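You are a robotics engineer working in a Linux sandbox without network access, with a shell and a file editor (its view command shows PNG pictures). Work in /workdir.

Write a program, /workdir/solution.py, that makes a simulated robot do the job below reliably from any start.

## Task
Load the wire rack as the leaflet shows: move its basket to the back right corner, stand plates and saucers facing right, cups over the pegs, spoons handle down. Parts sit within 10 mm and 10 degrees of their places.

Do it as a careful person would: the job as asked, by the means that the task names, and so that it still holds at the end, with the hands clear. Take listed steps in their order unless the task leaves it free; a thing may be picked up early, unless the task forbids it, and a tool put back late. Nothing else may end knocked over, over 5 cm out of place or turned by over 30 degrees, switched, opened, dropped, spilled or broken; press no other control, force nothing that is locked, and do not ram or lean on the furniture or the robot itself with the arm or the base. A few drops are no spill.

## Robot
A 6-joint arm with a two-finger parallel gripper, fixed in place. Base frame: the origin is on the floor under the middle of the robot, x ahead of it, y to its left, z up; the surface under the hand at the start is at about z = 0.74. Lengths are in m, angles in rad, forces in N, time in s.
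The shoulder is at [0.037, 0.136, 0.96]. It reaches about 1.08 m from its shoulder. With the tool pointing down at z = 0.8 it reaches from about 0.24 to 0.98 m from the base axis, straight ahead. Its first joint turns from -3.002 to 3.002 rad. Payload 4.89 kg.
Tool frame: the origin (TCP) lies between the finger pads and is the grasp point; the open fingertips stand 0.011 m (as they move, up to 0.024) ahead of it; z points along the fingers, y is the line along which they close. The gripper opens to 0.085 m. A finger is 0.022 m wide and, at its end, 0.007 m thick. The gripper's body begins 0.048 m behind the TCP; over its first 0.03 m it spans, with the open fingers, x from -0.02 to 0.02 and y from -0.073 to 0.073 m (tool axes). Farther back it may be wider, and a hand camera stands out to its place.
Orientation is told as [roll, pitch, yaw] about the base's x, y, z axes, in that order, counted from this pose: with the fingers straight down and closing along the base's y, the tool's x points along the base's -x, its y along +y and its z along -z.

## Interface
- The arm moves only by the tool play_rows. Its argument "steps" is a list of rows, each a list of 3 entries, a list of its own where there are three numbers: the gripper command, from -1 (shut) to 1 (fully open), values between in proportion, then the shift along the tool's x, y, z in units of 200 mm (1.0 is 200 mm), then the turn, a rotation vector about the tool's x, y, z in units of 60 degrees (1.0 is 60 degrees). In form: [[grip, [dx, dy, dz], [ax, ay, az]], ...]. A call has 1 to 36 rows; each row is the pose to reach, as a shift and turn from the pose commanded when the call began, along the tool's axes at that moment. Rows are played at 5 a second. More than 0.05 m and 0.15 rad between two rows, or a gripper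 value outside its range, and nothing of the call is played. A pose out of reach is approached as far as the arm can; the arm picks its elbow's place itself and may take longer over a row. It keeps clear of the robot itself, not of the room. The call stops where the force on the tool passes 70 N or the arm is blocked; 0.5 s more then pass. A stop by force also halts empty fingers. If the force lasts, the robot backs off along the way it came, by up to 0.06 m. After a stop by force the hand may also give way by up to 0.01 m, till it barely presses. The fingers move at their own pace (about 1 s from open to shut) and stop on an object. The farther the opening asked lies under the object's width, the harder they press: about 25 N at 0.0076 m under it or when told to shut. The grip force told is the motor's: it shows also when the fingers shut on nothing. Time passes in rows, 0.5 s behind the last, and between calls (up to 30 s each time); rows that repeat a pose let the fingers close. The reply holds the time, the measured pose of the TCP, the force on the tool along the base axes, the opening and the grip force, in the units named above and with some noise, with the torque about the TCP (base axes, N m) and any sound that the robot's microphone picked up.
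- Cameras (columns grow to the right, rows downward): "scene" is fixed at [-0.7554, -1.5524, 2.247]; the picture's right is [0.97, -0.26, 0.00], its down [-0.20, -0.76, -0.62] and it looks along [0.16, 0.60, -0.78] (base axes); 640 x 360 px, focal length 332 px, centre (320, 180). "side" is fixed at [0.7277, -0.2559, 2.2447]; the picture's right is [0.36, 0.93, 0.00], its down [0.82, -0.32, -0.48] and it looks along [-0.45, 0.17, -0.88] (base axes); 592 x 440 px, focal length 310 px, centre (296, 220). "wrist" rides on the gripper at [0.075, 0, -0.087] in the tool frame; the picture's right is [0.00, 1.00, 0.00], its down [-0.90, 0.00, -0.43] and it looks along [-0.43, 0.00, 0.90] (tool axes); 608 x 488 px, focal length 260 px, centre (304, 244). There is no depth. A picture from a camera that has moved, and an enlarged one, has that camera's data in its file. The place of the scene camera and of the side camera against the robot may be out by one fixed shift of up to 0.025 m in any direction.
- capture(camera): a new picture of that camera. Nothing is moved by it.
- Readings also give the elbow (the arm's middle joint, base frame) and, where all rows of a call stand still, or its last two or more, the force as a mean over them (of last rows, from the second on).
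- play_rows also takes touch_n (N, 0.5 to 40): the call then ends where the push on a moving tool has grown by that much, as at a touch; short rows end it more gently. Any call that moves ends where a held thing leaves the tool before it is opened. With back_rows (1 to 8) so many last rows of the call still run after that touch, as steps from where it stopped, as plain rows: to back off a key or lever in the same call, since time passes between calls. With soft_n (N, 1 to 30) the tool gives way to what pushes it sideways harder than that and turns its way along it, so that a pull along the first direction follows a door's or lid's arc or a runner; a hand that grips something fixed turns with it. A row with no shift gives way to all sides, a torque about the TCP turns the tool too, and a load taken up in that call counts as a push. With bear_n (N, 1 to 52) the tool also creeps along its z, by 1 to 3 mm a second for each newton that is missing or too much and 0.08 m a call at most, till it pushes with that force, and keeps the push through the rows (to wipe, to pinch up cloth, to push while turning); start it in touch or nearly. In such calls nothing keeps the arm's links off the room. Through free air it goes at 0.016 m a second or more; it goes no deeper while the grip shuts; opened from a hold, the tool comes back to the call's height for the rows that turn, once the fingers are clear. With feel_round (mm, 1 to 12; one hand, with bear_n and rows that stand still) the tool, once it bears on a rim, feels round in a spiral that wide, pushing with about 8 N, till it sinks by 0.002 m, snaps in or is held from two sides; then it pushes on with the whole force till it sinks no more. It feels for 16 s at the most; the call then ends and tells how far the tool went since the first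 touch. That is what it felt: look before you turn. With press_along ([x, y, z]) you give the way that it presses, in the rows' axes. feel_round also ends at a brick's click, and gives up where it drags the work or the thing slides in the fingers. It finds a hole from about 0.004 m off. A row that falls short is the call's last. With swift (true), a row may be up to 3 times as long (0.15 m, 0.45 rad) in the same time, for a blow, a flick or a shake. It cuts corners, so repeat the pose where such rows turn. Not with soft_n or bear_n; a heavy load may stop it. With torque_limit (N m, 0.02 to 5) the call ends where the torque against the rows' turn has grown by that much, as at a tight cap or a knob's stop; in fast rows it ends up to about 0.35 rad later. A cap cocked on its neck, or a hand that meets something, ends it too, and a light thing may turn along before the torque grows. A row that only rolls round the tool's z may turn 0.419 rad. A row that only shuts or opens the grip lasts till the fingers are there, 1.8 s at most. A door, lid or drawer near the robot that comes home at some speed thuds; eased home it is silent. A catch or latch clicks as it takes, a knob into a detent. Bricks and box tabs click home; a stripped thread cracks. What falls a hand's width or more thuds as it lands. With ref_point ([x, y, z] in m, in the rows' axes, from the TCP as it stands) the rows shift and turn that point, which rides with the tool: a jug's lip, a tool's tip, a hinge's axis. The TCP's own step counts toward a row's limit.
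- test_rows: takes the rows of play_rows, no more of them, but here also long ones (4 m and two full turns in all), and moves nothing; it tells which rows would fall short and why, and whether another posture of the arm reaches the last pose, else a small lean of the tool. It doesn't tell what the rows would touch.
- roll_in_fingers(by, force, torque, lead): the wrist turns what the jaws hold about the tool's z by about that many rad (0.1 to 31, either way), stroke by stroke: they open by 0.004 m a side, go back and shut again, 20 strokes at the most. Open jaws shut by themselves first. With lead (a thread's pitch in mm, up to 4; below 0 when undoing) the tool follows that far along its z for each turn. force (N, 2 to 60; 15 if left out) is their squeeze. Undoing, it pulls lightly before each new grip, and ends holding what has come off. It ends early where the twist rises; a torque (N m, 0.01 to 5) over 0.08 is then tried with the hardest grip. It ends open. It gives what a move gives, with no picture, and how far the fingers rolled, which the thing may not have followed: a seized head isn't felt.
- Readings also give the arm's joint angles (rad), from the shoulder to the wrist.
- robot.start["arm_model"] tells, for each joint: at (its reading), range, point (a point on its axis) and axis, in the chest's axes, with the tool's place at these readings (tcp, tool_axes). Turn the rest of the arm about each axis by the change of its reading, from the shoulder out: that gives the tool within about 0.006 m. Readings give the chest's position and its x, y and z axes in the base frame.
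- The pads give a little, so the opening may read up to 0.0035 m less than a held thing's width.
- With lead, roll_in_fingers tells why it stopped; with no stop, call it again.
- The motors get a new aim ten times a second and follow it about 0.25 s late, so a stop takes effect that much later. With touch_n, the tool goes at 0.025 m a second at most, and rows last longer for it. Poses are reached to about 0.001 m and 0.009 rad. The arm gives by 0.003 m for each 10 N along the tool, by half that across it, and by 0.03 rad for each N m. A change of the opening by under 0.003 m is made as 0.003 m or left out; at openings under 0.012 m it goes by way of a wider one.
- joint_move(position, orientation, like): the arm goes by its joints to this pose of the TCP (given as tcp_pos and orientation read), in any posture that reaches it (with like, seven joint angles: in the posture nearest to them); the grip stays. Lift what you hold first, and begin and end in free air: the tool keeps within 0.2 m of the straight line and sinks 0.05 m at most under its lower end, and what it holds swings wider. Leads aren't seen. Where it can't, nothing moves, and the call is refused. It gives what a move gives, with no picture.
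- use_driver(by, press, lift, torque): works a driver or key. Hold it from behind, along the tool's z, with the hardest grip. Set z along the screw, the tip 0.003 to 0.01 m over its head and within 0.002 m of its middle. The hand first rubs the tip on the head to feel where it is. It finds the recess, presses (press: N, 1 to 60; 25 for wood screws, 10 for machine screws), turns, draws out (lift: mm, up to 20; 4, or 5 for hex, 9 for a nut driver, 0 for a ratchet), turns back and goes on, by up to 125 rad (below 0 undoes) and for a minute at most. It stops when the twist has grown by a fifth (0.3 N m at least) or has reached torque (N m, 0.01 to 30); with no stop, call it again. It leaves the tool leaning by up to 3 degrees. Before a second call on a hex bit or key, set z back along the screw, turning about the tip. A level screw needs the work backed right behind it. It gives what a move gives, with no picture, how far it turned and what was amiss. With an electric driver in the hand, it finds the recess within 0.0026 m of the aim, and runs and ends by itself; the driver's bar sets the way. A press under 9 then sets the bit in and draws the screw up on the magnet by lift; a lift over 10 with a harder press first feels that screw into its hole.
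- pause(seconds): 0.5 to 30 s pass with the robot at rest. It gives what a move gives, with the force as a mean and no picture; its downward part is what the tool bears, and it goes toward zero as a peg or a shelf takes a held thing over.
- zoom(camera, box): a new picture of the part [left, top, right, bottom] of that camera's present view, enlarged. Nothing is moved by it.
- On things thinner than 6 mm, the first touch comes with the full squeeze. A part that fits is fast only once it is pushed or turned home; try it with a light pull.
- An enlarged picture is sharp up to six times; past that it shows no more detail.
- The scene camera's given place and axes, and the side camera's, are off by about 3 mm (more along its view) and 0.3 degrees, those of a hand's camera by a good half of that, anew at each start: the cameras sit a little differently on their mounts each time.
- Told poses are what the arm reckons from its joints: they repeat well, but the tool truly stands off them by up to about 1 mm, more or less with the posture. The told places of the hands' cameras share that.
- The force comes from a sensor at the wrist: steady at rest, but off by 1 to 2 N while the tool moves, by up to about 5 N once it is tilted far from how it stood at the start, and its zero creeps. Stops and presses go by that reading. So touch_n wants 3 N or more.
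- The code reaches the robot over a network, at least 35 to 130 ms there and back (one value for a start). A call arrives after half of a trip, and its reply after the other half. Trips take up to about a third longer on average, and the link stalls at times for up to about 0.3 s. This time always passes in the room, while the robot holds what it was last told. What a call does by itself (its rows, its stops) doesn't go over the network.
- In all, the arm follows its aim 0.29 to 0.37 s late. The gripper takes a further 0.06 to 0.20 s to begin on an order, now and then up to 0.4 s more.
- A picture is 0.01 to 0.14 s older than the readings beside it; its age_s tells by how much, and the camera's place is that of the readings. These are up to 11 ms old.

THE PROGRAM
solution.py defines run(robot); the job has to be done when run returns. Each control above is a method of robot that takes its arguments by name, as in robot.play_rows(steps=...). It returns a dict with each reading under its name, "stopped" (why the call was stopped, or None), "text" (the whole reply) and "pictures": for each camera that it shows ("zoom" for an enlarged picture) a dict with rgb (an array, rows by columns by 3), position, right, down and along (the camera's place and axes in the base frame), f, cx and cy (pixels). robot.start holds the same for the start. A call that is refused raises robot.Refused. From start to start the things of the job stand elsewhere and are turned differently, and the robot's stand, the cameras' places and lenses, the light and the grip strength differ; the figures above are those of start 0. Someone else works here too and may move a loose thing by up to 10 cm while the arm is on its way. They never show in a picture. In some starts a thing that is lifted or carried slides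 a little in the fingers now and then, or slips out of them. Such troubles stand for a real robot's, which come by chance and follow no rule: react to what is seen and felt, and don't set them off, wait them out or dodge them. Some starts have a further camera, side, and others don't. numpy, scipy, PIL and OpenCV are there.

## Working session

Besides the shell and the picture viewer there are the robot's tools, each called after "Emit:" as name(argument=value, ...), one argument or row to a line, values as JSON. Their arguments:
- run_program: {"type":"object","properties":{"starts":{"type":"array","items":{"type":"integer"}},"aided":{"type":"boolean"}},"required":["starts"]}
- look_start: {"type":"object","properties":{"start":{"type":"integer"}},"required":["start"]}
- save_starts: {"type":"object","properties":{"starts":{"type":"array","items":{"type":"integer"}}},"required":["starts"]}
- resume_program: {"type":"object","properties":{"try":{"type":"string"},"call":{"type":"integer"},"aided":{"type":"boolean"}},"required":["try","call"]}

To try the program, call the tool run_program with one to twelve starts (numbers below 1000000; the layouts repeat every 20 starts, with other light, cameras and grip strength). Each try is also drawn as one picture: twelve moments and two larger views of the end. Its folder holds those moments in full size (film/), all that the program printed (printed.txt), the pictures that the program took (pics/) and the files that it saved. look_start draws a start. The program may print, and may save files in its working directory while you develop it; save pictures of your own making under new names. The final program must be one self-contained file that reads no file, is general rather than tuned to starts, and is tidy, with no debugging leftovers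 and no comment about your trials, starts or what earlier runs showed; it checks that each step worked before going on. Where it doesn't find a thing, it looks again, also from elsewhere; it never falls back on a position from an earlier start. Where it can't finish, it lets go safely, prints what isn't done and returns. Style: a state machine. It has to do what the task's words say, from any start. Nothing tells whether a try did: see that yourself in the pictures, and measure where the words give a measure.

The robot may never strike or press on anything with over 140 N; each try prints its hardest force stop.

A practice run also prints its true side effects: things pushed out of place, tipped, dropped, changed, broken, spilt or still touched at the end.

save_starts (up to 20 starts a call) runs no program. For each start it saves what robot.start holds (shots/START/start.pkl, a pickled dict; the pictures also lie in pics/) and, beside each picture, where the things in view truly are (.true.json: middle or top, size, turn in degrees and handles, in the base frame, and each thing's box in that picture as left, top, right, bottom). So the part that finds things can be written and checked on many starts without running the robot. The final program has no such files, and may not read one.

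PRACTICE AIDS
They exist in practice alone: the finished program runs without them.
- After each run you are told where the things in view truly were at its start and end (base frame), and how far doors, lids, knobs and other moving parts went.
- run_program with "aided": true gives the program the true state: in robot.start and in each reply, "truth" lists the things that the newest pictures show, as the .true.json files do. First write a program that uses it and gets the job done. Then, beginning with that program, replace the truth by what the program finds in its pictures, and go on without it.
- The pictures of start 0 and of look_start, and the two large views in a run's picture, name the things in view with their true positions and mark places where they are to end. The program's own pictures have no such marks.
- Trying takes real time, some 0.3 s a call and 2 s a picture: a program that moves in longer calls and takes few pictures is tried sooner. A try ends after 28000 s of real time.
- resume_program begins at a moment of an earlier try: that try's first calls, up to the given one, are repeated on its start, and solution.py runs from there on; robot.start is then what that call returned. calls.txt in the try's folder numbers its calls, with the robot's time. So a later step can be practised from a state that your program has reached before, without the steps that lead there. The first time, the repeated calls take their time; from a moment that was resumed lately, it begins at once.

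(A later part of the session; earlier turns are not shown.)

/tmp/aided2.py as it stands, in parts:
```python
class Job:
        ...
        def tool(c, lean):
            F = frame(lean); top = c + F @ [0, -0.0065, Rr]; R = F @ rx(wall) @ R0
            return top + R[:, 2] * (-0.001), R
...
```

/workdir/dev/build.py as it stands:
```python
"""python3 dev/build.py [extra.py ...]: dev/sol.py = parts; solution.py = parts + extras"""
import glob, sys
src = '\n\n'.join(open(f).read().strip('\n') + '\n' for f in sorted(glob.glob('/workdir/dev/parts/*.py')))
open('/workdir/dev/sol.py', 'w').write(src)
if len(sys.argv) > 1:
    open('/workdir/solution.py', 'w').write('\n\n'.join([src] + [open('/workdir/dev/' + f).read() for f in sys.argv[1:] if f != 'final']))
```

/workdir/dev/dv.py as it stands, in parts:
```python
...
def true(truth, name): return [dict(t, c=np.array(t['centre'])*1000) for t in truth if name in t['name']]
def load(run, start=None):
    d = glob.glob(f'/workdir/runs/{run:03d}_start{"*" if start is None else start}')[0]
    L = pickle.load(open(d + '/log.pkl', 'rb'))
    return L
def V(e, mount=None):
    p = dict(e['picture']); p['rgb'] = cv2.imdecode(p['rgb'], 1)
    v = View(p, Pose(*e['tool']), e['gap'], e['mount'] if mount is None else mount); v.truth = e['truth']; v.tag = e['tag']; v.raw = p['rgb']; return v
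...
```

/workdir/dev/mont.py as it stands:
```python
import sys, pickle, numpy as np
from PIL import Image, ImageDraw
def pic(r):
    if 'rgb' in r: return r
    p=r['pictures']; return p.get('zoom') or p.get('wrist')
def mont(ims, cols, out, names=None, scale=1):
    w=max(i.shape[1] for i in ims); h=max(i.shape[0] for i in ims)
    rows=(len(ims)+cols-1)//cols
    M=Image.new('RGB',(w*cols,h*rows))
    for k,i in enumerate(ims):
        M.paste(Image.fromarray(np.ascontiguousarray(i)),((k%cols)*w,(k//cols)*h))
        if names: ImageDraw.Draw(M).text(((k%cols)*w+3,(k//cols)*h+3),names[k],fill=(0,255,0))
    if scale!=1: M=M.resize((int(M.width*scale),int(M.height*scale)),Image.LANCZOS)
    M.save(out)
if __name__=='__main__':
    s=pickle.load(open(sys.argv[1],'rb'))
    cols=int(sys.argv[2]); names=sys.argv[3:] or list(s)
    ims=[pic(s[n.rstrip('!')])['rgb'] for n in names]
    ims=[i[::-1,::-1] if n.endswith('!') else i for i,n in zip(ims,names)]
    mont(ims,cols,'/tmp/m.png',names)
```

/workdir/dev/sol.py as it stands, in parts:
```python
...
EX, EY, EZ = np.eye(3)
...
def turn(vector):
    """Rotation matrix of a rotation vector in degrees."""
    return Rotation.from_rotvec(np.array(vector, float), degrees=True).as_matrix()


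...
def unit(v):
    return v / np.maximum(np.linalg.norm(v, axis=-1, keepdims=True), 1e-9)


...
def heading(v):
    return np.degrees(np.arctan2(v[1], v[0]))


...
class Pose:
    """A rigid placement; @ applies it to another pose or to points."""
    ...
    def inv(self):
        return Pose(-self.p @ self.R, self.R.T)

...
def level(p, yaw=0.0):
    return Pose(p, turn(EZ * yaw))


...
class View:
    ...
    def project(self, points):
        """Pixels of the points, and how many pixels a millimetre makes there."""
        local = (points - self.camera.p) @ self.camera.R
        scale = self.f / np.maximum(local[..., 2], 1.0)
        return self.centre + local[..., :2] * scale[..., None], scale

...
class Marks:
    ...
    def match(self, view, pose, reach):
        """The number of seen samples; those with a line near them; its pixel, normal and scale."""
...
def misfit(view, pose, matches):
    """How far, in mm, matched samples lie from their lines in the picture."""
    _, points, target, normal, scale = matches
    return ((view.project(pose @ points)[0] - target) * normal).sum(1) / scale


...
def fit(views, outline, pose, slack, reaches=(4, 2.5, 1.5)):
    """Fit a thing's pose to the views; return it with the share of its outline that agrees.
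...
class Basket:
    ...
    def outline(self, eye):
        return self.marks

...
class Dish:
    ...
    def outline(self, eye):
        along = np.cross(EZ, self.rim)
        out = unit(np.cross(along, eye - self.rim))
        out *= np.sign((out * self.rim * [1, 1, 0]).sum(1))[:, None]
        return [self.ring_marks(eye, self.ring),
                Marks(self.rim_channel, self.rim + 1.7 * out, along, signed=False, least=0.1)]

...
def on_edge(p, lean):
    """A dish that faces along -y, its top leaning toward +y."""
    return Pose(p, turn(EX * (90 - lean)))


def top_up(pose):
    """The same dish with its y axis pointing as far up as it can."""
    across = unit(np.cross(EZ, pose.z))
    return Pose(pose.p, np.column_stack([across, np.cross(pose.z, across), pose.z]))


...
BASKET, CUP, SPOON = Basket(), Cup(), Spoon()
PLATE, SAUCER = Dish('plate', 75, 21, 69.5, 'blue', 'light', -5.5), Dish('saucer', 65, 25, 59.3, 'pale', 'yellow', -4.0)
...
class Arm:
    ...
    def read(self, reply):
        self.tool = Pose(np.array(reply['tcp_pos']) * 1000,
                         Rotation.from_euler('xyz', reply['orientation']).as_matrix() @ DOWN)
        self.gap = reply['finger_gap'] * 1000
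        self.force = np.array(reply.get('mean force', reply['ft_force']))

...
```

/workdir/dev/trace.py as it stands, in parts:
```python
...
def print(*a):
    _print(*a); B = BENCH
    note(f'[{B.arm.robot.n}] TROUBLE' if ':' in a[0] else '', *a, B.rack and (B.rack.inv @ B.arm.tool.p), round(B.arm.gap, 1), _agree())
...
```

Emit:
run_program(
  starts=[0,11],
  aided=true,
)

```text
start 0: the program ran to its end; ended at 1719 s after 1108 calls; force stops 0; side effects: none; picture: runs/016_start0/film.png
truly, at the start (base frame, m): slotted basket middle [0.53, 0.242, 0.844], turned -90.0 degrees; tea plate middle [0.558, 0.446, 0.845], turned -90.0 degrees; tea plate middle [0.558, 0.584, 0.845], turned -90.0 degrees; tea plate middle [0.558, 0.481, 0.845], turned -90.0 degrees; small saucer middle [0.558, 0.409, 0.835], turned -90.0 degrees; small saucer middle [0.558, 0.547, 0.835], turned -90.0 degrees; small saucer middle [0.558, 0.512, 0.835], turned -90.0 degrees; demitasse cup middle [0.618, -0.08, 0.792], turned -90.0 degrees; coffee spoon middle [0.502, -0.052, 0.773], turned 0.0 degrees; demitasse cup middle [0.618, -0.18, 0.792], turned -90.0 degrees; coffee spoon middle [0.501, -0.105, 0.773], turned 0.0 degrees; demitasse cup middle [0.706, -0.08, 0.792], turned -90.0 degrees; coffee spoon middle [0.501, -0.158, 0.773], turned 0.0 degrees; demitasse cup middle [0.706, -0.18, 0.792], turned -90.0 degrees; coffee spoon middle [0.501, -0.211, 0.773], turned 0.0 degrees; small wire rack middle [0.585, 0.185, 0.814], turned -90.0 degrees
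truly, at the end (base frame, m): slotted basket middle [0.692, 0.098, 0.844], turned -90.0 degrees; tea plate middle [0.53, 0.331, 0.86], turned -90.0 degrees; tea plate middle [0.53, 0.268, 0.859], turned -101.0 degrees; tea plate middle [0.53, 0.299, 0.859], turned -87.0 degrees; small saucer middle [0.53, 0.236, 0.849], turned -96.0 degrees; small saucer middle [0.529, 0.174, 0.849], turned -110.0 degrees; small saucer middle [0.53, 0.205, 0.849], turned -96.0 degrees; demitasse cup middle [0.673, 0.31, 0.812], turned -45.0 degrees; coffee spoon middle [0.501, -0.052, 0.773], turned 0.0 degrees; demitasse cup middle [0.592, 0.058, 0.812], turned 30.0 degrees; coffee spoon middle [0.69, 0.074, 0.852], turned 93.0 degrees; demitasse cup middle [0.706, -0.08, 0.792], turned -90.0 degrees; coffee spoon middle [0.69, 0.027, 0.852], turned -92.0 degrees; demitasse cup middle [0.673, 0.221, 0.812], turned -135.0 degrees; coffee spoon middle [0.684, 0.168, 0.851], turned 133.0 degrees; small wire rack middle [0.585, 0.185, 0.814], turned -90.0 degrees
cup 4: it is no longer where it was seen
cup 4: it is no longer where it was seen
cup 4: it is no longer where it was seen
cup 4: it is no longer where it was seen
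cup 4: it is no longer where it was seen
cup 4: it is no longer where it was seen
cup 4: it is no longer where it was seen
cup 4: none is to be seen
spoon 2: there is no room for the hand
spoon 2: there is no room for the hand
spoon 2: there is no room for the hand
spoon 2: there is no room for the hand
spoon 2: there is no room for the hand
spoon 2: there is no room for the hand
solution.py:1344: RuntimeWarning: invalid value encountered in arcsin
  'spoon': f'lean{np.degrees(l.x[:2]).round()} f{heading(l.z):.0f}' if l.x[2] > .5 else f'y{heading(l.x):.0f}'}.get(part.name, f'l{np.degrees(np.arcsin(l.z[2])):.1f} y{heading(l.z):.0f}')
spoon 2: there is no room for the hand
spoon 2: there is no room for the hand
spoon 2: there is no room for the hand
spoon 2: there is no room for the hand
spoon 2: there is no room for the hand
spoon 2: there is no room for the hand
spoon 2: there is no room for the hand
spoon 2: there is no room for the hand
spoon 2: there is no room for the hand
spoon 2: there is no room for the hand
Not done: cup 4, spoon 1, spoon 2

start 11: the program ran to its end; ended at 1240 s after 793 calls; force stops 0; side effects: none; picture: runs/016_start11/film.png
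truly, at the start (base frame, m): slotted basket middle [0.58, 0.292, 0.844], turned -90.0 degrees; tea plate middle [0.608, 0.496, 0.845], turned -90.0 degrees; tea plate middle [0.608, 0.634, 0.845], turned -90.0 degrees; tea plate middle [0.608, 0.531, 0.845], turned -90.0 degrees; small saucer middle [0.608, 0.459, 0.835], turned -90.0 degrees; small saucer middle [0.608, 0.597, 0.835], turned -90.0 degrees; small saucer middle [0.608, 0.562, 0.835], turned -90.0 degrees; demitasse cup middle [0.668, -0.03, 0.792], turned -90.0 degrees; coffee spoon middle [0.552, -0.002, 0.773], turned 0.0 degrees; demitasse cup middle [0.668, -0.13, 0.792], turned -90.0 degrees; coffee spoon middle [0.552, -0.055, 0.773], turned 0.0 degrees; demitasse cup middle [0.756, -0.03, 0.792], turned -90.0 degrees; coffee spoon middle [0.552, -0.108, 0.773], turned 0.0 degrees; demitasse cup middle [0.756, -0.13, 0.792], turned -90.0 degrees; coffee spoon middle [0.552, -0.161, 0.773], turned 0.0 degrees; small wire rack middle [0.635, 0.235, 0.814], turned -90.0 degrees
truly, at the end (base frame, m): slotted basket middle [0.745, 0.149, 0.844], turned -92.0 degrees; tea plate middle [0.58, 0.381, 0.86], turned -89.0 degrees; tea plate middle [0.58, 0.319, 0.859], turned -79.0 degrees; tea plate middle [0.58, 0.35, 0.86], turned -81.0 degrees; small saucer middle [0.58, 0.285, 0.848], turned -92.0 degrees; small saucer middle [0.58, 0.223, 0.848], turned -115.0 degrees; small saucer middle [0.58, 0.254, 0.848], turned -99.0 degrees; demitasse cup middle [0.721, 0.36, 0.812], turned 0.0 degrees; coffee spoon middle [0.552, -0.001, 0.773], turned 0.0 degrees; demitasse cup middle [0.726, 0.269, 0.812], turned 46.0 degrees; coffee spoon middle [0.742, 0.126, 0.852], turned 101.0 degrees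; demitasse cup middle [0.756, -0.03, 0.792], turned -90.0 degrees; coffee spoon middle [0.741, 0.078, 0.852], turned -105.0 degrees; demitasse cup middle [0.642, 0.111, 0.812], turned -149.0 degrees; coffee spoon middle [0.74, 0.216, 0.852], turned 179.0 degrees; small wire rack middle [0.635, 0.235, 0.814], turned -90.0 degrees
plate 3: a pose is out of reach
solution.py:1344: RuntimeWarning: invalid value encountered in arcsin
  'spoon': f'lean{np.degrees(l.x[:2]).round()} f{heading(l.z):.0f}' if l.x[2] > .5 else f'y{heading(l.x):.0f}'}.get(part.name, f'l{np.degrees(np.arcsin(l.z[2])):.1f} y{heading(l.z):.0f}')
cup 4: it is no longer where it was seen
cup 4: it is no longer where it was seen
cup 4: it is no longer where it was seen
cup 4: it is no longer where it was seen
cup 4: none is to be seen
spoon 2: there is no room for the hand
spoon 2: there is no room for the hand
spoon 2: there is no room for the hand
spoon 2: there is no room for the hand
spoon 2: there is no room for the hand
spoon 2: there is no room for the hand
spoon 2: there is no room for the hand
spoon 2: there is no room for the hand
spoon 2: there is no room for the hand
spoon 2: there is no room for the hand
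spoon 2: there is no room for the hand
spoon 2: there is no room for the hand
spoon 2: there is no room for the hand
spoon 2: there is no room for the hand
spoon 2: there is no room for the hand
spoon 2: there is no room for the hand
Not done: cup 4, spoon 2
```

```bash
cd /workdir; grep -v -E "^  rack|touch|felt" runs/016_start0/log.txt | cut -c1-160 | grep -v -E "(plate|saucer) . (find|exam GOOD)" | sed -n '1,4p;17,75p'
```

```text
survey [587.5 184.6 762. ] -0.08 [ 2.7  0.  -0.6 -0.1 -0.1  0.3] [0.6, 0.51, 0.35]
[15] basket find 1 [-57.7  57.6  82. ] y0.1 t0.0 | T[-58  57  82] y-90 t0 [0.68, 0.4, 0.37, 0.42]
  [22] took 11.5 yaw0 [-58.1  57.3  82.1] y-0.0 t0.0 | T[-58  58  82] y-90 t0 [0.89]
  hand [103.4 -85.8 249. ] y0.0 t0.4 | T[104 -86 249] y-90 t0 [0.85, 0.73]
  hand [-54.7   1.2 263.5] l6.1 y-90 | T[-58   0 262] y-97 t85 [0.76, 0.44]
[234] cup 1 find 2 [  31.2 -265.    30.2] t0.0 | T[  32 -264   30] y-90 t0 [0.58, 0.63, 0.5, 0.54]
  [242] took 53.3 yaw-0 [  30.6 -264.3   30. ] t0.0 | T[  32 -264   30] y-90 t0 [0.79, 0.72]
  hand [ 84.4 125.7 170. ] t1.1 | T[ 84 126 171] y-45 t1 [0.79, 0.34]
[261] cup 1 exam GOOD [ 84.8 126.3  49.1] t0.5 | T[ 86 126  50] y-45 t0 [0.95]
[263] cup 2 find 1 [ 117.8 -363.    30. ] t0.0 | T[ 120 -364   30] y-90 t0 [0.63, 0.5, 0.5]
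  [271] took 53.3 yaw0 [ 119.2 -364.1   29.3] t0.0 | T[ 120 -364   30] y-90 t0 [0.65, 0.78]
  hand [ 84.8  35.2 168.7] t0.3 | T[ 86  35 169] y-135 t0 [0.79, 0.39]
[290] cup 2 exam GOOD [85.2 36.  50. ] t0.4 | T[86 36 50] y-135 t0 [0.92]
[292] cup 3 find 1 [  30.1 -363.3   30.2] t0.0 | T[  31 -365   30] y-90 t0 [0.42, 0.65]
  [300] took 53.3 yaw-0 [  29.9 -364.7   29.8] t0.0 | T[  31 -365   30] y-90 t0 [0.85, 0.7]
  hand [   4.5 -124.5  168.6] t0.8 | T[   5 -124  169] y30 t0 [0.76, 0.32]
[321] cup 3 exam GOOD [   4.7 -125.    49.8] t1.1 | T[   5 -126   50] y30 t0 [0.89]
[327] cup 4 find 1 [ 107.8 -252.3   50.1] t0.0 | T[ 119 -264   30] y-90 t0 [0.33, 0.46, 0.35, 0.33, 0.25, 0.13]
[330] TROUBLE cup 4: it is no longer where it was seen [ 108.3 -251.6  112.2] 70.4 [0.25]
[337] cup 4 find 1 [ 108.1 -252.1   50.2] t0.0 | T[ 119 -264   30] y-90 t0 [0.56, 0.46, 0.52, 0.35, 0.37, 0.29]
[340] TROUBLE cup 4: it is no longer where it was seen [ 109.2 -252.1  112.7] 70.4 [0.25]
[347] cup 4 find 1 [ 108.1 -252.4   50.1] t0.0 | T[ 119 -264   30] y-90 t0 [0.6, 0.56, 0.44, 0.35, 0.37, 0.37]
[350] TROUBLE cup 4: it is no longer where it was seen [ 107.8 -252.4  112. ] 70.4 [0.27]
[357] cup 4 find 1 [ 108.  -252.2   50.1] t0.0 | T[ 119 -264   30] y-90 t0 [0.46, 0.44, 0.35, 0.37, 0.27, 0.13]
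[360] TROUBLE cup 4: it is no longer where it was seen [ 108.3 -251.9  111.3] 70.4 [0.29]
[367] cup 4 find 1 [ 108.4 -252.5   50. ] t0.0 | T[ 119 -264   30] y-90 t0 [0.4, 0.5, 0.35, 0.35, 0.29, 0.13]
[370] TROUBLE cup 4: it is no longer where it was seen [ 107.4 -252.   112. ] 70.4 [0.27]
[377] cup 4 find 1 [ 108.2 -252.3   50. ] t0.0 | T[ 119 -264   30] y-90 t0 [0.38, 0.48, 0.46, 0.35, 0.35, 0.4]
[380] TROUBLE cup 4: it is no longer where it was seen [ 108.  -251.9  112.5] 70.4 [0.29]
[387] cup 4 find 1 [ 107.8 -252.5   50. ] t0.0 | T[ 119 -264   30] y-90 t0 [0.46, 0.6, 0.33, 0.35, 0.27, 0.1]
[390] TROUBLE cup 4: it is no longer where it was seen [ 108.  -252.8  112.2] 70.4 [0.29]
[397] TROUBLE cup 4: none is to be seen [ 14.1 -49.6 361.4] 70.4 [0.44, 0.35, 0.27, 0.35, 0.21, 0.06]
[401] basket exam GOOD [104.7 -84.3  82. ] y0.0 t0.0 | T[105 -85  82] y-90 t0 [0.47, 0.97, 0.97]
[403] spoon 1 find 4 [ -86.9 -395.8   11. ] y0 | T[ -86 -396   11] y0 t0 [1.0, 0.97, 1.0, 0.93]
  [411] took 6.8 yaw-0 [ -86.7 -395.8   11. ] y-0 | T[ -86 -397   11] y0 t0 [1.0]
[426] spoon 1 exam bad [111.  -16.   86.5] lean[11. 14.] f180 | T[112 -16  87] y52 t79 [0.88, 0.46, 0.57]
[429] basket exam GOOD [104.8 -84.2  82. ] y-0.1 t0.0 | T[106 -84  82] y-90 t0 [0.44, 0.94, 0.94]
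  [434] took 6.8 yaw-90 [106.4 -15.8  86.3] lean[ 0. 14.] f180 | T[105 -15  89] y86 t89 []
[453] spoon 1 exam bad [102.2 -13.3  89.6] lean[1. 7.] f2 | T[106 -12  90] y100 t89 [0.87, 0.88, 0.83]
[456] basket exam GOOD [105.2 -83.   82.1] y-0.1 t0.0 | T[105 -84  82] y-90 t0 [0.45, 0.93, 0.94]
  [461] took 6.8 yaw90 [103.8 -13.4  89.5] lean[0. 7.] f0 | T[104 -13  90] y98 t89 []
[480] spoon 1 exam bad [101.7 -11.9  89.6] lean[1. 6.] f1 | T[104 -10  90] y93 t90 [0.89, 0.82, 0.87]
[483] basket exam GOOD [105.4 -81.1  82.1] y-0.0 t0.0 | T[106 -82  82] y-90 t0 [0.47, 0.91, 0.91]
  [488] took 6.8 yaw90 [103.9 -12.1  89.5] lean[0. 6.] f0 | T[104 -10  90] y103 t89 []
[507] spoon 1 exam bad [102.3 -11.1  89.7] lean[ 1. -0.] f-1 | T[104 -11  90] y180 t90 [0.89, 0.74, 0.87]
[510] basket exam GOOD [105.4 -78.6  82.1] y-0.1 t0.0 | T[106 -79  82] y-90 t0 [0.47, 0.8, 0.8]
  [515] took 6.8 yaw90 [104.1 -11.1  89.6] lean[ 0. -0.] f0 | T[105 -11  90] y5 t90 []
[534] spoon 1 exam bad [101.2  -9.6  89.4] lean[1. 7.] f1 | T[104  -8  90] y96 t90 [0.8, 0.77, 0.83]
[537] basket exam GOOD [105.1 -78.8  82.1] y-0.0 t0.0 | T[105 -79  82] y-90 t0 [0.44, 0.85, 0.84]
  [542] took 7.2 yaw90 [103.7  -9.5  89.4] lean[0. 7.] f0 | T[104  -8  90] y86 t90 []
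[561] spoon 1 exam bad [94.6 -8.9 88.7] lean[-5.  1.] f0 | T[97 -8 90] y180 t84 [0.78, 0.8, 0.67]
[567] basket exam bad [105.3 -76.3  82. ] y-0.0 t0.0 | T[106 -77  82] y-90 t0 [0.47, 0.93, 0.93, 0.46, 0.88, 0.88]
  [574] took 11.5 yaw-0 [105.3 -76.4  82. ] y0.0 t0.0 | T[106 -77  82] y-90 t0 [0.84]
  hand [104.2 -84.8 249.8] y-0.2 t0.6 | T[105 -85 249] y-90 t1 [0.67, 0.45]
[591] basket exam GOOD [104.1 -84.5  82. ] y0.2 t0.0 | T[105 -85  82] y-90 t0 [0.44, 0.95, 0.94]
[594] basket exam GOOD [104.  -84.4  82. ] y0.2 t0.0 | T[105 -85  82] y-90 t0 [0.44, 0.94, 0.94]
  [599] took 7.2 yaw90 [102.2  -8.8  88.8] lean[-0.  1.] f0 | T[103 -17  90] y-2 t90 []
[618] spoon 1 exam bad [ 93.7 -17.9  88.9] lean[-5.  8.] f3 | T[ 96 -17  90] y130 t84 [0.83, 0.58, 0.48]
[621] basket exam GOOD [104.1 -86.9  82. ] y0.2 t0.0 | T[105 -87  82] y-90 t0 [0.44, 0.94, 0.94]
[623] spoon 4 find 3 [ -86.4 -342.8   11. ] y0 | T[ -86 -343   11] y0 t0 [1.0, 0.99, 0.94]
  [631] took 6.8 yaw0 [ -86. -343.   11.] y0 | T[ -86 -343   11] y0 t0 [1.0]
[646] spoon 4 exam bad [ 111.3 -149.4   87.7] lean[10. -2.] f180 | T[ 113 -150   89] y-9 t79 [0.88, 0.53, 0.51]
[649] basket exam GOOD [104.  -86.9  82.1] y0.4 t0.0 | T[105 -86  82] y-90 t0 [0.44, 0.92, 0.93]
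```

```bash
cd /workdir; grep -v -E "^  rack|touch|felt" runs/016_start11/log.txt | cut -c1-160 | sed -n '1,85p'
```

```text
survey [637.6 236.4 763.2] 0.13 [ 0.7  0.1  3.4  0.1 -0.   0. ] [0.59, 0.49, 0.36]
[15] basket find 1 [-57.7  58.3  82. ] y0.2 t0.0 | T[-58  56  81] y-90 t0 [0.58, 0.35, 0.23, 0.29]
  [22] took 11.6 yaw0 [-57.9  57.5  82.2] y-0.0 t0.0 | T[-58  57  81] y-90 t0 [0.9]
  hand [104.1 -85.4 249.4] y-0.2 t0.2 | T[104 -87 248] y-90 t0 [0.8, 0.73]
[39] basket exam GOOD [104.3 -84.9  82.1] y-0.2 t0.0 | T[104 -87  81] y-90 t0 [0.6, 0.93, 0.94]
[43] plate 1 find 3 [-29.5 260.5  83. ] l15.7 y-90 | T[-29 260  82] y-90 t74 [0.55, 0.63, 0.57]
  [51] took 4.0 yaw0 [-29.4 260.9  83.2] l15.7 y-90 | T[-29 260  82] y-90 t74 [0.82]
  hand [-57.3 157.1 274.2] l6.7 y-90 | T[-57 156 272] y-85 t84 [0.88, 0.61]
[68] plate 1 exam GOOD [-58.3 146.3  97.3] l12.1 y-90 | T[-58 145  97] y-89 t78 [0.95, 0.61, 0.42]
[73] plate 2 find 2 [-30.  295.9  82.9] l15.5 y-90 | T[-29 295  82] y-90 t74 [0.5, 0.85]
  [81] took 4.0 yaw-0 [-29.7 296.   83.2] l15.8 y-90 | T[-29 295  82] y-90 t74 [0.83]
  hand [-59.1 125.4 276.2] l7.0 y-90 | T[-58 124 273] y-85 t84 [0.93, 0.5]
[100] plate 2 exam GOOD [-58.2 115.4  97.4] l11.9 y-90 | T[-58 114  97] y-81 t78 [0.61, 0.97, 0.44]
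[105] plate 3 find 1 [-30.2 399.1  82.7] l16.0 y-90 | T[-29 398  82] y-90 t74 [0.54]
  [113] took 4.0 yaw-0 [-29.7 399.5  83.2] l15.8 y-90 | T[-29 398  82] y-90 t74 [0.82]
[115] TROUBLE plate 3: a pose is out of reach [-30.8 429.1 325.2] 4.0 []
  hand [-63.4  95.  274.5] l4.7 y-90 | T[-57  96 266] y-87 t84 [0.63, 0.52]
[133] plate 3 exam GOOD [-57.9  83.9  96.2] l15.2 y-90 | T[-57  83  96] y-79 t75 [0.98, 0.98, 0.62]
[138] saucer 1 find 3 [-29.7 223.3  72.6] l15.5 y-90 | T[-29 223  72] y-90 t74 [0.77, 0.8, 0.37]
  [146] took 4.4 yaw-0 [-30.1 223.7  71.6] l15.8 y-90 | T[-29 223  72] y-90 t75 [0.8]
  hand [-57.6  63.4 265.2] l5.2 y-90 | T[-57  65 247] y-100 t84 [0.91, 0.46]
[163] saucer 1 exam GOOD [-57.9  50.1  84.6] l15.7 y-90 | T[-58  49  85] y-92 t75 [0.55, 0.8, 0.84]
[168] saucer 2 find 2 [-30.  326.3  73.2] l15.7 y-90 | T[-29 326  72] y-90 t74 [0.77, 0.45]
  [176] took 4.4 yaw-0 [-30.  327.   72.2] l15.9 y-90 | T[-29 326  72] y-90 t75 [0.77]
  hand [-53.3  34.1 265.8] l5.4 y-90 | T[-59  33 259] y-86 t85 [0.57, 0.44]
[196] saucer 2 exam GOOD [-58.2  19.2  85.1] l15.5 y-90 | T[-58  18  85] y-99 t75 [0.82, 0.57, 0.83]
[201] saucer 3 find 1 [-30.  361.7  71.7] l15.6 y-90 | T[-29 361  72] y-90 t74 [0.79]
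  [209] took 4.4 yaw-0 [-30.2 361.5  71.3] l15.7 y-90 | T[-29 361  72] y-90 t75 [0.78]
  hand [-49.5   2.1 266.9] l5.7 y-89 | T[-57   1 264] y-89 t85 [0.71, 0.41]
[229] saucer 3 exam GOOD [-58.1 -12.1  85.8] l15.5 y-90 | T[-58 -13  85] y-114 t75 [0.84, 0.59, 0.87]
[232] cup 1 find 3 [  30.  -264.9   30.1] t0.0 | T[  30 -266   29] y-90 t0 [0.56, 0.46, 0.62, 0.56]
  [240] took 51.2 yaw-45 [  29.7 -264.    30. ] t0.0 | T[  31 -265   29] y-90 t0 [0.81, 0.76]
  hand [ 86.9 128.3 167.9] t0.1 | T[ 86 125 170] y0 t0 [0.71, 0.35]
[259] cup 1 exam GOOD [ 83.3 124.5  49.8] t0.6 | T[ 84 123  49] y0 t0 [0.94]
[261] cup 2 find 2 [  29.8 -363.    30.2] t0.0 | T[  29 -367   29] y-90 t0 [0.65, 0.54, 0.62]
  [269] took 53.2 yaw-0 [  29.2 -364.5   30.3] t0.0 | T[  29 -366   29] y-90 t0 [0.79, 0.71]
  hand [ 81.1  39.1 165.8] t2.1 | T[ 85  35 168] y46 t0 [0.71, 0.4]
[288] cup 2 exam GOOD [89.  33.8 50.3] t0.7 | T[89 32 49] y46 t0 [0.89]
[290] cup 3 find 1 [ 117.4 -363.4   30. ] t0.0 | T[ 118 -367   29] y-90 t0 [0.56, 0.54]
  [298] took 53.2 yaw-0 [ 118.7 -364.4   29.7] t0.0 | T[ 118 -366   29] y-90 t0 [0.73, 0.72]
  hand [   5.4 -126.7  169.7] t1.2 | T[   5 -126  170] y-149 t0 [0.82, 0.46]
[317] cup 3 exam GOOD [   4.8 -123.4   49.6] t1.2 | T[   4 -125   49] y-149 t0 [0.92]
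[323] cup 4 find 1 [ 108.7 -253.1   50. ] t0.0 | T[ 118 -266   29] y-90 t0 [0.5, 0.4, 0.54, 0.33, 0.35, 0.27]
[326] TROUBLE cup 4: it is no longer where it was seen [ 109.  -252.8  112.5] 70.0 [0.25]
[333] cup 4 find 1 [ 108.3 -253.    50. ] t0.0 | T[ 118 -266   29] y-90 t0 [0.58, 0.48, 0.48, 0.37, 0.35, 0.33]
[336] TROUBLE cup 4: it is no longer where it was seen [ 108.5 -252.6  112.3] 70.0 [0.25]
[343] cup 4 find 1 [ 108.5 -253.    50. ] t0.0 | T[ 118 -266   29] y-90 t0 [0.62, 0.56, 0.42, 0.38, 0.37, 0.19]
[346] TROUBLE cup 4: it is no longer where it was seen [ 108.2 -253.   112.1] 70.0 [0.25]
[353] cup 4 find 1 [ 108.4 -253.    50.1] t0.0 | T[ 118 -266   29] y-90 t0 [0.4, 0.5, 0.58, 0.35, 0.33, 0.37]
[356] TROUBLE cup 4: it is no longer where it was seen [ 108.  -253.8  112.4] 70.0 [0.27]
[363] TROUBLE cup 4: none is to be seen [ 16.  -50.3 361.9] 70.0 [0.54, 0.48, 0.48, 0.37, 0.33, 0.37]
[367] basket exam GOOD [104.4 -84.8  82.1] y-0.2 t0.0 | T[104 -86  81] y-90 t0 [0.44, 0.96, 0.96]
[369] spoon 1 find 4 [ -87.2 -394.9   11. ] y-0 | T[ -87 -397   10] y0 t0 [0.93, 0.97, 0.87, 1.0]
  [377] took 6.8 yaw-0 [ -87.2 -394.9   11. ] y-0 | T[ -87 -396   10] y-1 t0 [1.0]
[392] spoon 1 exam bad [110.7 -15.   88.4] lean[11. -5.] f-173 | T[112 -16  88] y-24 t80 [0.91, 0.44, 0.54]
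[395] basket exam GOOD [104.6 -84.7  82.1] y-0.4 t0.0 | T[104 -86  81] y-90 t0 [0.46, 0.93, 0.93]
  [400] took 6.8 yaw-90 [106.5 -15.2  88.1] lean[ 0. -5.] f180 | T[107 -18  89] y-89 t90 []
[419] spoon 1 exam bad [101.2 -22.3  90. ] lean[ 1. -7.] f-2 | T[103 -25  89] y-94 t90 [0.92, 0.79, 0.81]
[422] basket exam GOOD [107.3 -85.4  82.1] y-2.7 t0.0 | T[107 -87  81] y-93 t0 [0.44, 0.83, 0.82]
  [427] took 6.8 yaw90 [108.9 -22.9  89.9] lean[ 0. -7.] f0 | T[109 -26  89] y-88 t90 []
[446] spoon 1 exam bad [106.9 -17.   90.1] lean[2. 6.] f-2 | T[109 -18  89] y88 t90 [0.85, 0.84, 0.9]
[449] basket exam GOOD [107.6 -86.9  82.1] y-2.7 t0.0 | T[107 -89  81] y-93 t0 [0.43, 0.9, 0.9]
  [454] took 7.2 yaw90 [109.2 -16.8  89.9] lean[0. 6.] f0 | T[111 -18  89] y88 t90 []
[473] spoon 1 exam GOOD [100.3 -19.4  89.2] lean[-5.  1.] f-1 | T[103 -21  89] y179 t84 [0.9, 0.77, 0.52]
[476] basket exam GOOD [107.6 -85.9  82.2] y-2.5 t0.0 | T[107 -88  81] y-93 t0 [0.46, 0.85, 0.86]
[478] spoon 4 find 3 [ -86.5 -342.3   11. ] y0 | T[ -86 -344   10] y0 t0 [1.0, 1.0, 0.93]
  [486] took 6.4 yaw0 [ -86.4 -342.2   11. ] y0 | T[ -86 -342   10] y-1 t1 [0.97]
[501] spoon 4 exam bad [ 110.5 -154.3   88.1] lean[11.  4.] f174 | T[ 111 -156   88] y18 t79 [0.91, 0.53, 0.51]
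[504] basket exam GOOD [107.5 -85.9  82.2] y-2.4 t0.0 | T[107 -88  81] y-92 t0 [0.44, 0.84, 0.86]
  [509] took 6.8 yaw-90 [ 106.2 -154.    87.8] lean[0. 4.] f180 | T[ 107 -155   89] y90 t90 []
[528] spoon 4 exam GOOD [ 101.2 -156.5   89.5] lean[-0. -5.] f-3 | T[ 103 -159   89] y-104 t89 [0.91, 0.95, 0.86]
[531] basket exam GOOD [107.4 -86.   82.2] y-2.5 t0.0 | T[107 -88  81] y-92 t0 [0.46, 0.82, 0.82]
[533] spoon 2 find 2 [ -87.1 -289.    11. ] y0 | T[ -86 -291   10] y0 t0 [0.91, 1.0]
  [541] took 6.4 yaw-0 [ -86.8 -288.9   11. ] y-0 | T[ -86 -289   10] y-1 t0 [0.97]
[542] TROUBLE spoon 2: there is no room for the hand [ -67.  -288.5   68.9] 6.4 []
[542] TROUBLE spoon 2: there is no room for the hand [ -67.  -288.5   68.9] 6.4 []
[550] basket exam GOOD [107.8 -86.   82.2] y-2.4 t0.0 | T[107 -88  81] y-92 t0 [0.44, 0.86, 0.86]
[552] spoon 2 find 2 [ -86.7 -288.    11. ] y-1 | T[ -86 -289   10] y0 t0 [0.97, 0.93]
  [560] took 6.8 yaw-0 [ -86.2 -287.9   11. ] y-0 | T[ -86 -288   10] y-1 t0 [0.97]
[561] TROUBLE spoon 2: there is no room for the hand [ -66.7 -287.7   68.4] 6.8 []
[561] TROUBLE spoon 2: there is no room for the hand [ -66.7 -287.7   68.4] 6.8 []
[569] basket exam GOOD [107.6 -85.9  82.1] y-2.4 t0.0 | T[107 -88  81] y-92 t0 [0.45, 0.9, 0.9]
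[571] spoon 2 find 2 [ -86.9 -286.5   11. ] y-1 | T[ -86 -288   10] y-1 t0 [0.97, 0.93]
  [579] took 6.8 yaw-0 [ -86.4 -286.5   11. ] y-1 | T[ -86 -287   10] y-1 t1 [1.0]
[580] TROUBLE spoon 2: there is no room for the hand [ -67.3 -286.6   68.6] 6.8 []
```

```bash
cd /workdir; sed -n '112,118p' runs/016_start11/calls.txt | cut -c1-330; cat > /tmp/a.py <<'E'
exec(open('/workdir/dev/dv.py').read())
L=load(16,0)
e=[e for e in L if 'find' in e['tag'] and e['place']=='cup 1'][0]
v=V(e); ims=[]
for t in true(e['truth'],'cup'):
    pose=Pose(t['c']-EZ*30)
    p,a=fit([v],CUP.outline,pose,CUP.standing,(6,4,2.5,1.5))
    print(p.p-pose.p,a,[ (m.match(v,p,1.5)[0],len(m.match(v,p,1.5)[1]),misfit(v,p,m.match(v,p,1.5)).round(1)) for m in CUP.outline(p.inv@v.camera.p)][0])
    u=v.project(pose@(0,0,40))[0].astype(int)
    im=cv2.resize(v.raw[u[1]-40:u[1]+40,u[0]-40:u[0]+40],None,fx=6,fy=6,interpolation=cv2.INTER_NEAREST)
    for m in CUP.outline(p.inv@v.camera.p):
        for q in v.project(p@m.points)[0]: cv2.circle(im,tuple(((q-u+40)*6).astype(int)),2,(0,255,0),-1)
    ims.append(im)
mont(ims,4,'/tmp/m.png')
E
python3 /tmp/a.py
```

```text
112 175.0 s play_rows
113 176.9 s play_rows
114 179.5 s play_rows
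115 181.0 s play_rows
116 185.2 s play_rows
117 185.3 s zoom
118 185.4 s capture
[-0.6 -0.7  0.2] 0.5769230769230769 (np.int64(28), 28, array([ 1.1,  1.1,  1.1,  0.8,  0.7,  0.5,  1.1,  1.1,  0.5,  0.5,  0.4,  0.4,  0.4,  0.1, -0.2,  0.2,  0.1,  0.1, -0.1,  0.1,  0.1,  0.2,  0.1,  0.2,  0.3,
        0.1,  0.2,  0.2]))
[-0.9  1.4  0.1] 0.5769230769230769 (np.int64(28), 28, array([ 0.7,  0.9,  0.5,  0.3,  0. ,  0. ,  0.2,  0. ,  0.1, -0.5,  0.1,  0.1, -0.6, -0.1, -0.1, -0.5, -0.1, -0.2,  0. ,  0. ,  0.1,  0.2,  0.8,  0.8,  0.2,
        0.5,  0.5,  0.6]))
[-1.9 -0.1  0.1] 0.5192307692307693 (np.int64(28), 26, array([ 0.5,  0.2, -0.1,  0.1,  0.2, -0.1, -0.1, -0.3,  0. , -0.5,  0.4,  0.4, -0.3,  0.3,  0.1,  0.2,  0.3, -0.1,  0.3,  0.5,  0.4,  1. ,  0.7, -0.2,  0.5,
        1.3]))
[-2.   1.  -0.1] 0.6538461538461539 (np.int64(28), 26, array([ 0.2, -0.1, -0.7, -0.7, -0.4, -0.7,  0.4, -0.4,  0.1, -0.1, -0.4, -0.1, -0.4, -0.5, -0.2, -0.2,  0.3,  0. ,  0. ,  0. , -0.1,  0. ,  0. , -0.1,  0.1,
        0.1]))
```

View /tmp/m.png

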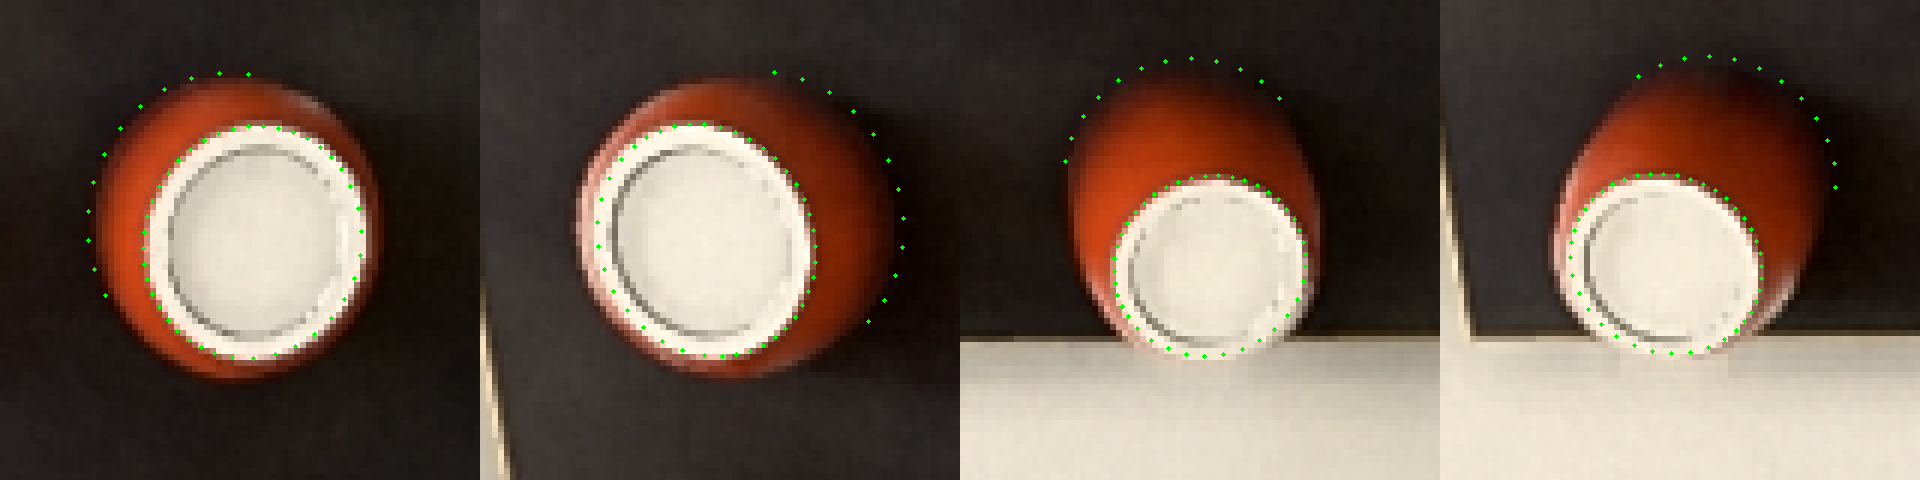

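```bash
cd /workdir; cat layouts.txt | cut -c1-150 | head -24; python3 - <<'E'
import pickle,glob,numpy as np
for s in (0,6,11):
    S=pickle.load(open(f'shots/{s}/start.pkl','rb'))
    if s==0: print(S['arm_model']); print(list(S))
    print({k:S[k] for k in S if 'chest' in k})
E
```

```text
START 0 [0.4915, 0.2073, 1.0924] [0.0, 0.0, 0.002] [-0.0001, 0.0, 0.9599] ['scene', 'wrist', 'side'] 259.6 (488, 608, 3)
    coffee spoon [0.501, -0.211, 0.773] [0.133, 0.027, 0.007] 0.0 0 [0.77, 0.777]
    coffee spoon [0.501, -0.158, 0.773] [0.133, 0.027, 0.007] 0.0 0 [0.77, 0.777]
    coffee spoon [0.501, -0.105, 0.773] [0.133, 0.027, 0.007] 0.0 0 [0.77, 0.777]
    coffee spoon [0.502, -0.052, 0.773] [0.133, 0.027, 0.007] 0.0 0 [0.77, 0.777]
    demitasse cup [0.618, -0.18, 0.792] [0.056, 0.056, 0.06] -90.0 0 [0.762, 0.822]
    demitasse cup [0.618, -0.08, 0.792] [0.056, 0.056, 0.06] -90.0 0 [0.762, 0.822]
    demitasse cup [0.706, -0.18, 0.792] [0.056, 0.056, 0.06] -90.0 0 [0.762, 0.822]
    demitasse cup [0.706, -0.08, 0.792] [0.056, 0.056, 0.06] -90.0 0 [0.762, 0.822]
    slotted basket [0.53, 0.242, 0.844] [0.17, 0.052, 0.124] -90.0 0 [0.782, 0.906]
    small saucer [0.558, 0.409, 0.835] [0.13, 0.13, 0.015] -90.0 75 [0.77, 0.899]
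    small saucer [0.558, 0.512, 0.835] [0.13, 0.13, 0.015] -90.0 75 [0.77, 0.899]
    small saucer [0.558, 0.547, 0.835] [0.13, 0.13, 0.015] -90.0 75 [0.77, 0.899]
    small wire rack [0.585, 0.185, 0.814] [0.374, 0.29, 0.104] -90.0 0 [0.762, 0.866]
    tea plate [0.558, 0.446, 0.845] [0.15, 0.15, 0.015] -90.0 74 [0.771, 0.92]
    tea plate [0.558, 0.481, 0.845] [0.15, 0.15, 0.015] -90.0 74 [0.771, 0.92]
    tea plate [0.558, 0.584, 0.845] [0.15, 0.15, 0.015] -90.0 74 [0.771, 0.92]
START 1 [0.504, 0.2079, 1.0601] [0.0, 0.002, -0.002] [-0.0002, 0.0, 0.96] ['scene', 'wrist', 'side'] 259.6 (488, 608, 3)
    coffee spoon [0.501, -0.311, 0.773] [0.133, 0.027, 0.007] 0.0 0 [0.77, 0.777]
    coffee spoon [0.501, -0.258, 0.773] [0.133, 0.027, 0.007] 0.0 0 [0.77, 0.777]
    coffee spoon [0.501, -0.205, 0.773] [0.133, 0.027, 0.007] 0.0 0 [0.77, 0.777]
    coffee spoon [0.502, -0.152, 0.773] [0.133, 0.027, 0.007] 0.0 0 [0.77, 0.777]
    demitasse cup [0.618, -0.28, 0.792] [0.056, 0.056, 0.06] -90.0 0 [0.762, 0.822]
    demitasse cup [0.618, -0.18, 0.792] [0.056, 0.056, 0.06] -90.0 0 [0.762, 0.822]
{'at': [0.16406, -0.06859, 0.0, 1.76505, 1.69559, 1.57149, 0.16249], 'range': [[-2.96706, 2.96706], [-1.65806, 1.95477], [0.0, 0.0], [0.03491, 2.86234], [-1.15192, 4.76475], [-2.96706, 2.96706], [-3.05433, 3.05433]], 'point': [[0.06, 0.0, 0.0], [0.0375, 0.1361, 0.0], [0.0375, 0.1361, 0.0], [0.0301, 0.0022, 0.424], [0.4138, 0.0657, 0.3749], [0.3931, 0.191, 0.3749], [0.4917, 0.2072, 0.2748]], 'axis': [[0.0, 0.0, 1.0], [-0.1633, 0.9866, 0.0], [0.0, 0.0, 0.0], [-0.1633, 0.9866, 0.0], [0.1633, -0.9866, 0.0], [-0.9866, -0.1633, 0.0009], [-0.0008, -0.0008, -1.0]], 'slides': [False, False, False, False, False, False, False], 'tcp': [0.4915, 0.2071, 0.1327], 'tool_axes': [[-1.0, -0.0016, 0.0008],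 [-0.0016, 1.0, -0.0008], [-0.0008, -0.0008, -1.0]]}
['stopped', 'text', 't', 'tcp_pos', 'orientation', 'ft_force', 'wrist_torque', 'finger_gap', 'gripper_force', 'joint angles', 'elbow', 'chest position', 'chest axes', 'pictures', 'arm_model']
{'chest position': [-0.0001, 0.0, 0.9599], 'chest axes': [[1.0, 0.0, 0.0], [0.0, 1.0, 0.0], [0.0, 0.0, 1.0]]}
{'chest position': [0.0002, -0.0001, 0.9601], 'chest axes': [[1.0, 0.0, 0.0], [0.0, 1.0, 0.0], [0.0, 0.0, 1.0]]}
{'chest position': [-0.0001, -0.0, 0.96], 'chest axes': [[1.0, 0.0004, 0.0], [-0.0004, 1.0, 0.0], [0.0, 0.0, 1.0]]}
```

```bash
cd /workdir; python3 - <<'E'
import re
cur=None
for l in open('layouts.txt'):
    if l.startswith('START'): cur=l.split()[1]
    if 'wire rack' in l: print(cur, re.findall(r'\[.*?\]',l)[0], l.split(']')[2].split()[0], end=' | ')
E
echo; python3 - <<'E'
import pickle,numpy as np
for s in range(0,20,3):
    S=pickle.load(open(f'/workdir/shots/{s}/start.pkl','rb')); m=S['arm_model']; P=np.array(m['point'])*1000; A=np.array(m['axis'])
    def perp(v,a): return np.linalg.norm(v-a*(v@a))
    print(s,P[0],perp(P[3]-P[1],A[1]).round(1),perp(P[4]-P[3],A[1]).round(1),((P[5]-P[0])@A[1]).round(1),np.linalg.norm(P[6]-P[5]).round(1),(np.array(m['tcp'])*1000-P[6]).round(1), perp(P[1]-P[0],A[1]).round(1), S['chest position'][2])
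E
```

```text
0 [0.585, 0.185, 0.814] -90.0 | 1 [0.585, 0.085, 0.814] -90.0 | 3 [0.585, 0.235, 0.814] -90.0 | 4 [0.585, 0.135, 0.814] -90.0 | 6 [0.318, 0.439, 0.814] -45.0 | 7 [0.635, 0.085, 0.814] -90.0 | 8 [0.585, 0.135, 0.814] -90.0 | 9 [0.585, 0.185, 0.814] -90.0 | 11 [0.635, 0.235, 0.814] -90.0 | 12 [0.585, 0.135, 0.814] -90.0 | 13 [0.635, 0.085, 0.814] -90.0 | 14 [0.535, 0.185, 0.814] -90.0 | 16 [0.585, 0.185, 0.814] -90.0 | 17 [0.585, 0.135, 0.814] -90.0 | 18 [0.635, 0.185, 0.814] -90.0 | 
0 [60.  0.  0.] 425.0 392.0 134.0 141.4 [-2.000e-01 -1.000e-01 -1.421e+02] 0.0 0.9599
3 [60.  0.  0.] 424.9 392.0 134.1 141.4 [ 1.00e-01 -2.00e-01 -1.42e+02] 0.0 0.9601
6 [60.  0.  0.] 425.0 392.0 134.0 141.5 [   0.4   -0.2 -142. ] 0.0 0.9601
9 [60.  0.  0.] 425.0 392.0 134.0 141.4 [-1.000e-01  1.000e-01 -1.421e+02] 0.0 0.9599
12 [60.  0.  0.] 425.0 391.9 133.9 141.4 [   0.     0.  -142.1] 0.0 0.96
15 [60.  0.  0.] 425.0 392.0 134.0 141.4 [-2.00e-01 -1.00e-01 -1.42e+02] 0.0 0.96
18 [60.  0.  0.] 425.0 392.0 134.1 141.3 [ 1.000e-01  1.000e-01 -1.421e+02] 0.0 0.9601
```

```bash
cd /workdir; python3 - <<'E'
import json,glob
for s in range(20):
    for f in glob.glob(f'shots/{s}/pics/*.true.json')+glob.glob(f'shots/{s}/*.true.json'):
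        T=json.load(open(f)); T=T if isinstance(T,list) else T.get('things',T)
        r=[t for t in T if 'wire rack' in t['name']]
        if r: print(s,r[0].get('centre') or r[0].get('middle'),end=' | '); break
E
cat > /tmp/a.py <<'E'
exec(open('/workdir/dev/dv.py').read())
def stretch(tool):
    c=tool.p-242*tool.z-(60,0,960)
    out=turn(EZ*(heading(c)-np.degrees(np.arcsin(134/np.hypot(*c[:2])))))
    a=unit(np.cross(tool.z,out[:,1])); a*=np.sign(a@out[:,0])
    w=(c-100*a)@out
    return np.hypot(w[0],w[2])
for o,yaw in (((638,235),0),((738,35),0),((688,135),0),((738,85),0),((320,441),45)):
    rack=level((*o,762),yaw)
    d=rack@on_edge((-30,399,82.5),15.6); g=top_up(d)@PLATE.grasp
    print(o,[int(stretch(g+unit(d.y+0.6*EZ)*100+EZ*h)) for h in (-100,0,20,40,60,80)], (rack.inv@(g+unit(d.y+0.6*EZ)*100).p))
E
python3 /tmp/a.py
```

```text
0 [0.585, 0.185, 0.814] | 1 [0.585, 0.085, 0.814] | 3 [0.585, 0.235, 0.814] | 4 [0.585, 0.135, 0.814] | 6 [0.318, 0.439, 0.814] | 7 [0.635, 0.085, 0.814] | 8 [0.585, 0.135, 0.814] | 9 [0.585, 0.185, 0.814] | 11 [0.635, 0.235, 0.814] | 12 [0.585, 0.135, 0.814] | 13 [0.635, 0.085, 0.814] | 14 [0.535, 0.185, 0.814] | 16 [0.585, 0.185, 0.814] | 17 [0.585, 0.135, 0.814] | 18 [0.635, 0.185, 0.814] | (638, 235) [758, 789, 797, 805, 814, 822] [-30.  429.8 256. ]
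(738, 35) [700, 734, 743, 751, 760, 770] [-30.  429.8 256. ]
(688, 135) [722, 755, 763, 771, 780, 790] [-30.  429.8 256. ]
(738, 85) [729, 761, 769, 778, 786, 796] [-30.  429.8 256. ]
(320, 441) [627, 664, 673, 683, 693, 703] [-30.  429.8 256. ]
```

```bash
cd /workdir; for s in 2 5 10 15 19; do awk -v s=$s '$1=="START"{p=($2==s)} p' layouts.txt | grep -E "basket|plate" | head -1; done; grep -h survey runs/014_start*/log.txt 2>/dev/null| head; cat > /tmp/a.py <<'E'
exec(open('/workdir/dev/dv.py').read())
for s in (2,10,15): print(s,load(14,s)[0]['rack'][0])
E
python3 /tmp/a.py
```

```text
    slotted basket [0.63, 0.092, 0.844] [0.17, 0.052, 0.124] -90.0 0 [0.782, 0.906]
    slotted basket [0.63, 0.092, 0.844] [0.17, 0.052, 0.124] -90.0 0 [0.782, 0.906]
    slotted basket [0.53, 0.242, 0.844] [0.17, 0.052, 0.124] -90.0 0 [0.782, 0.906]
    slotted basket [0.68, 0.192, 0.844] [0.17, 0.052, 0.124] -90.0 0 [0.782, 0.906]
    slotted basket [0.63, 0.142, 0.844] [0.17, 0.052, 0.124] -90.0 0 [0.782, 0.906]
2 [688.   34.7 761.8]
10 [607.8 183.8 763.2]
15 [737.4 133.9 761.8]
```

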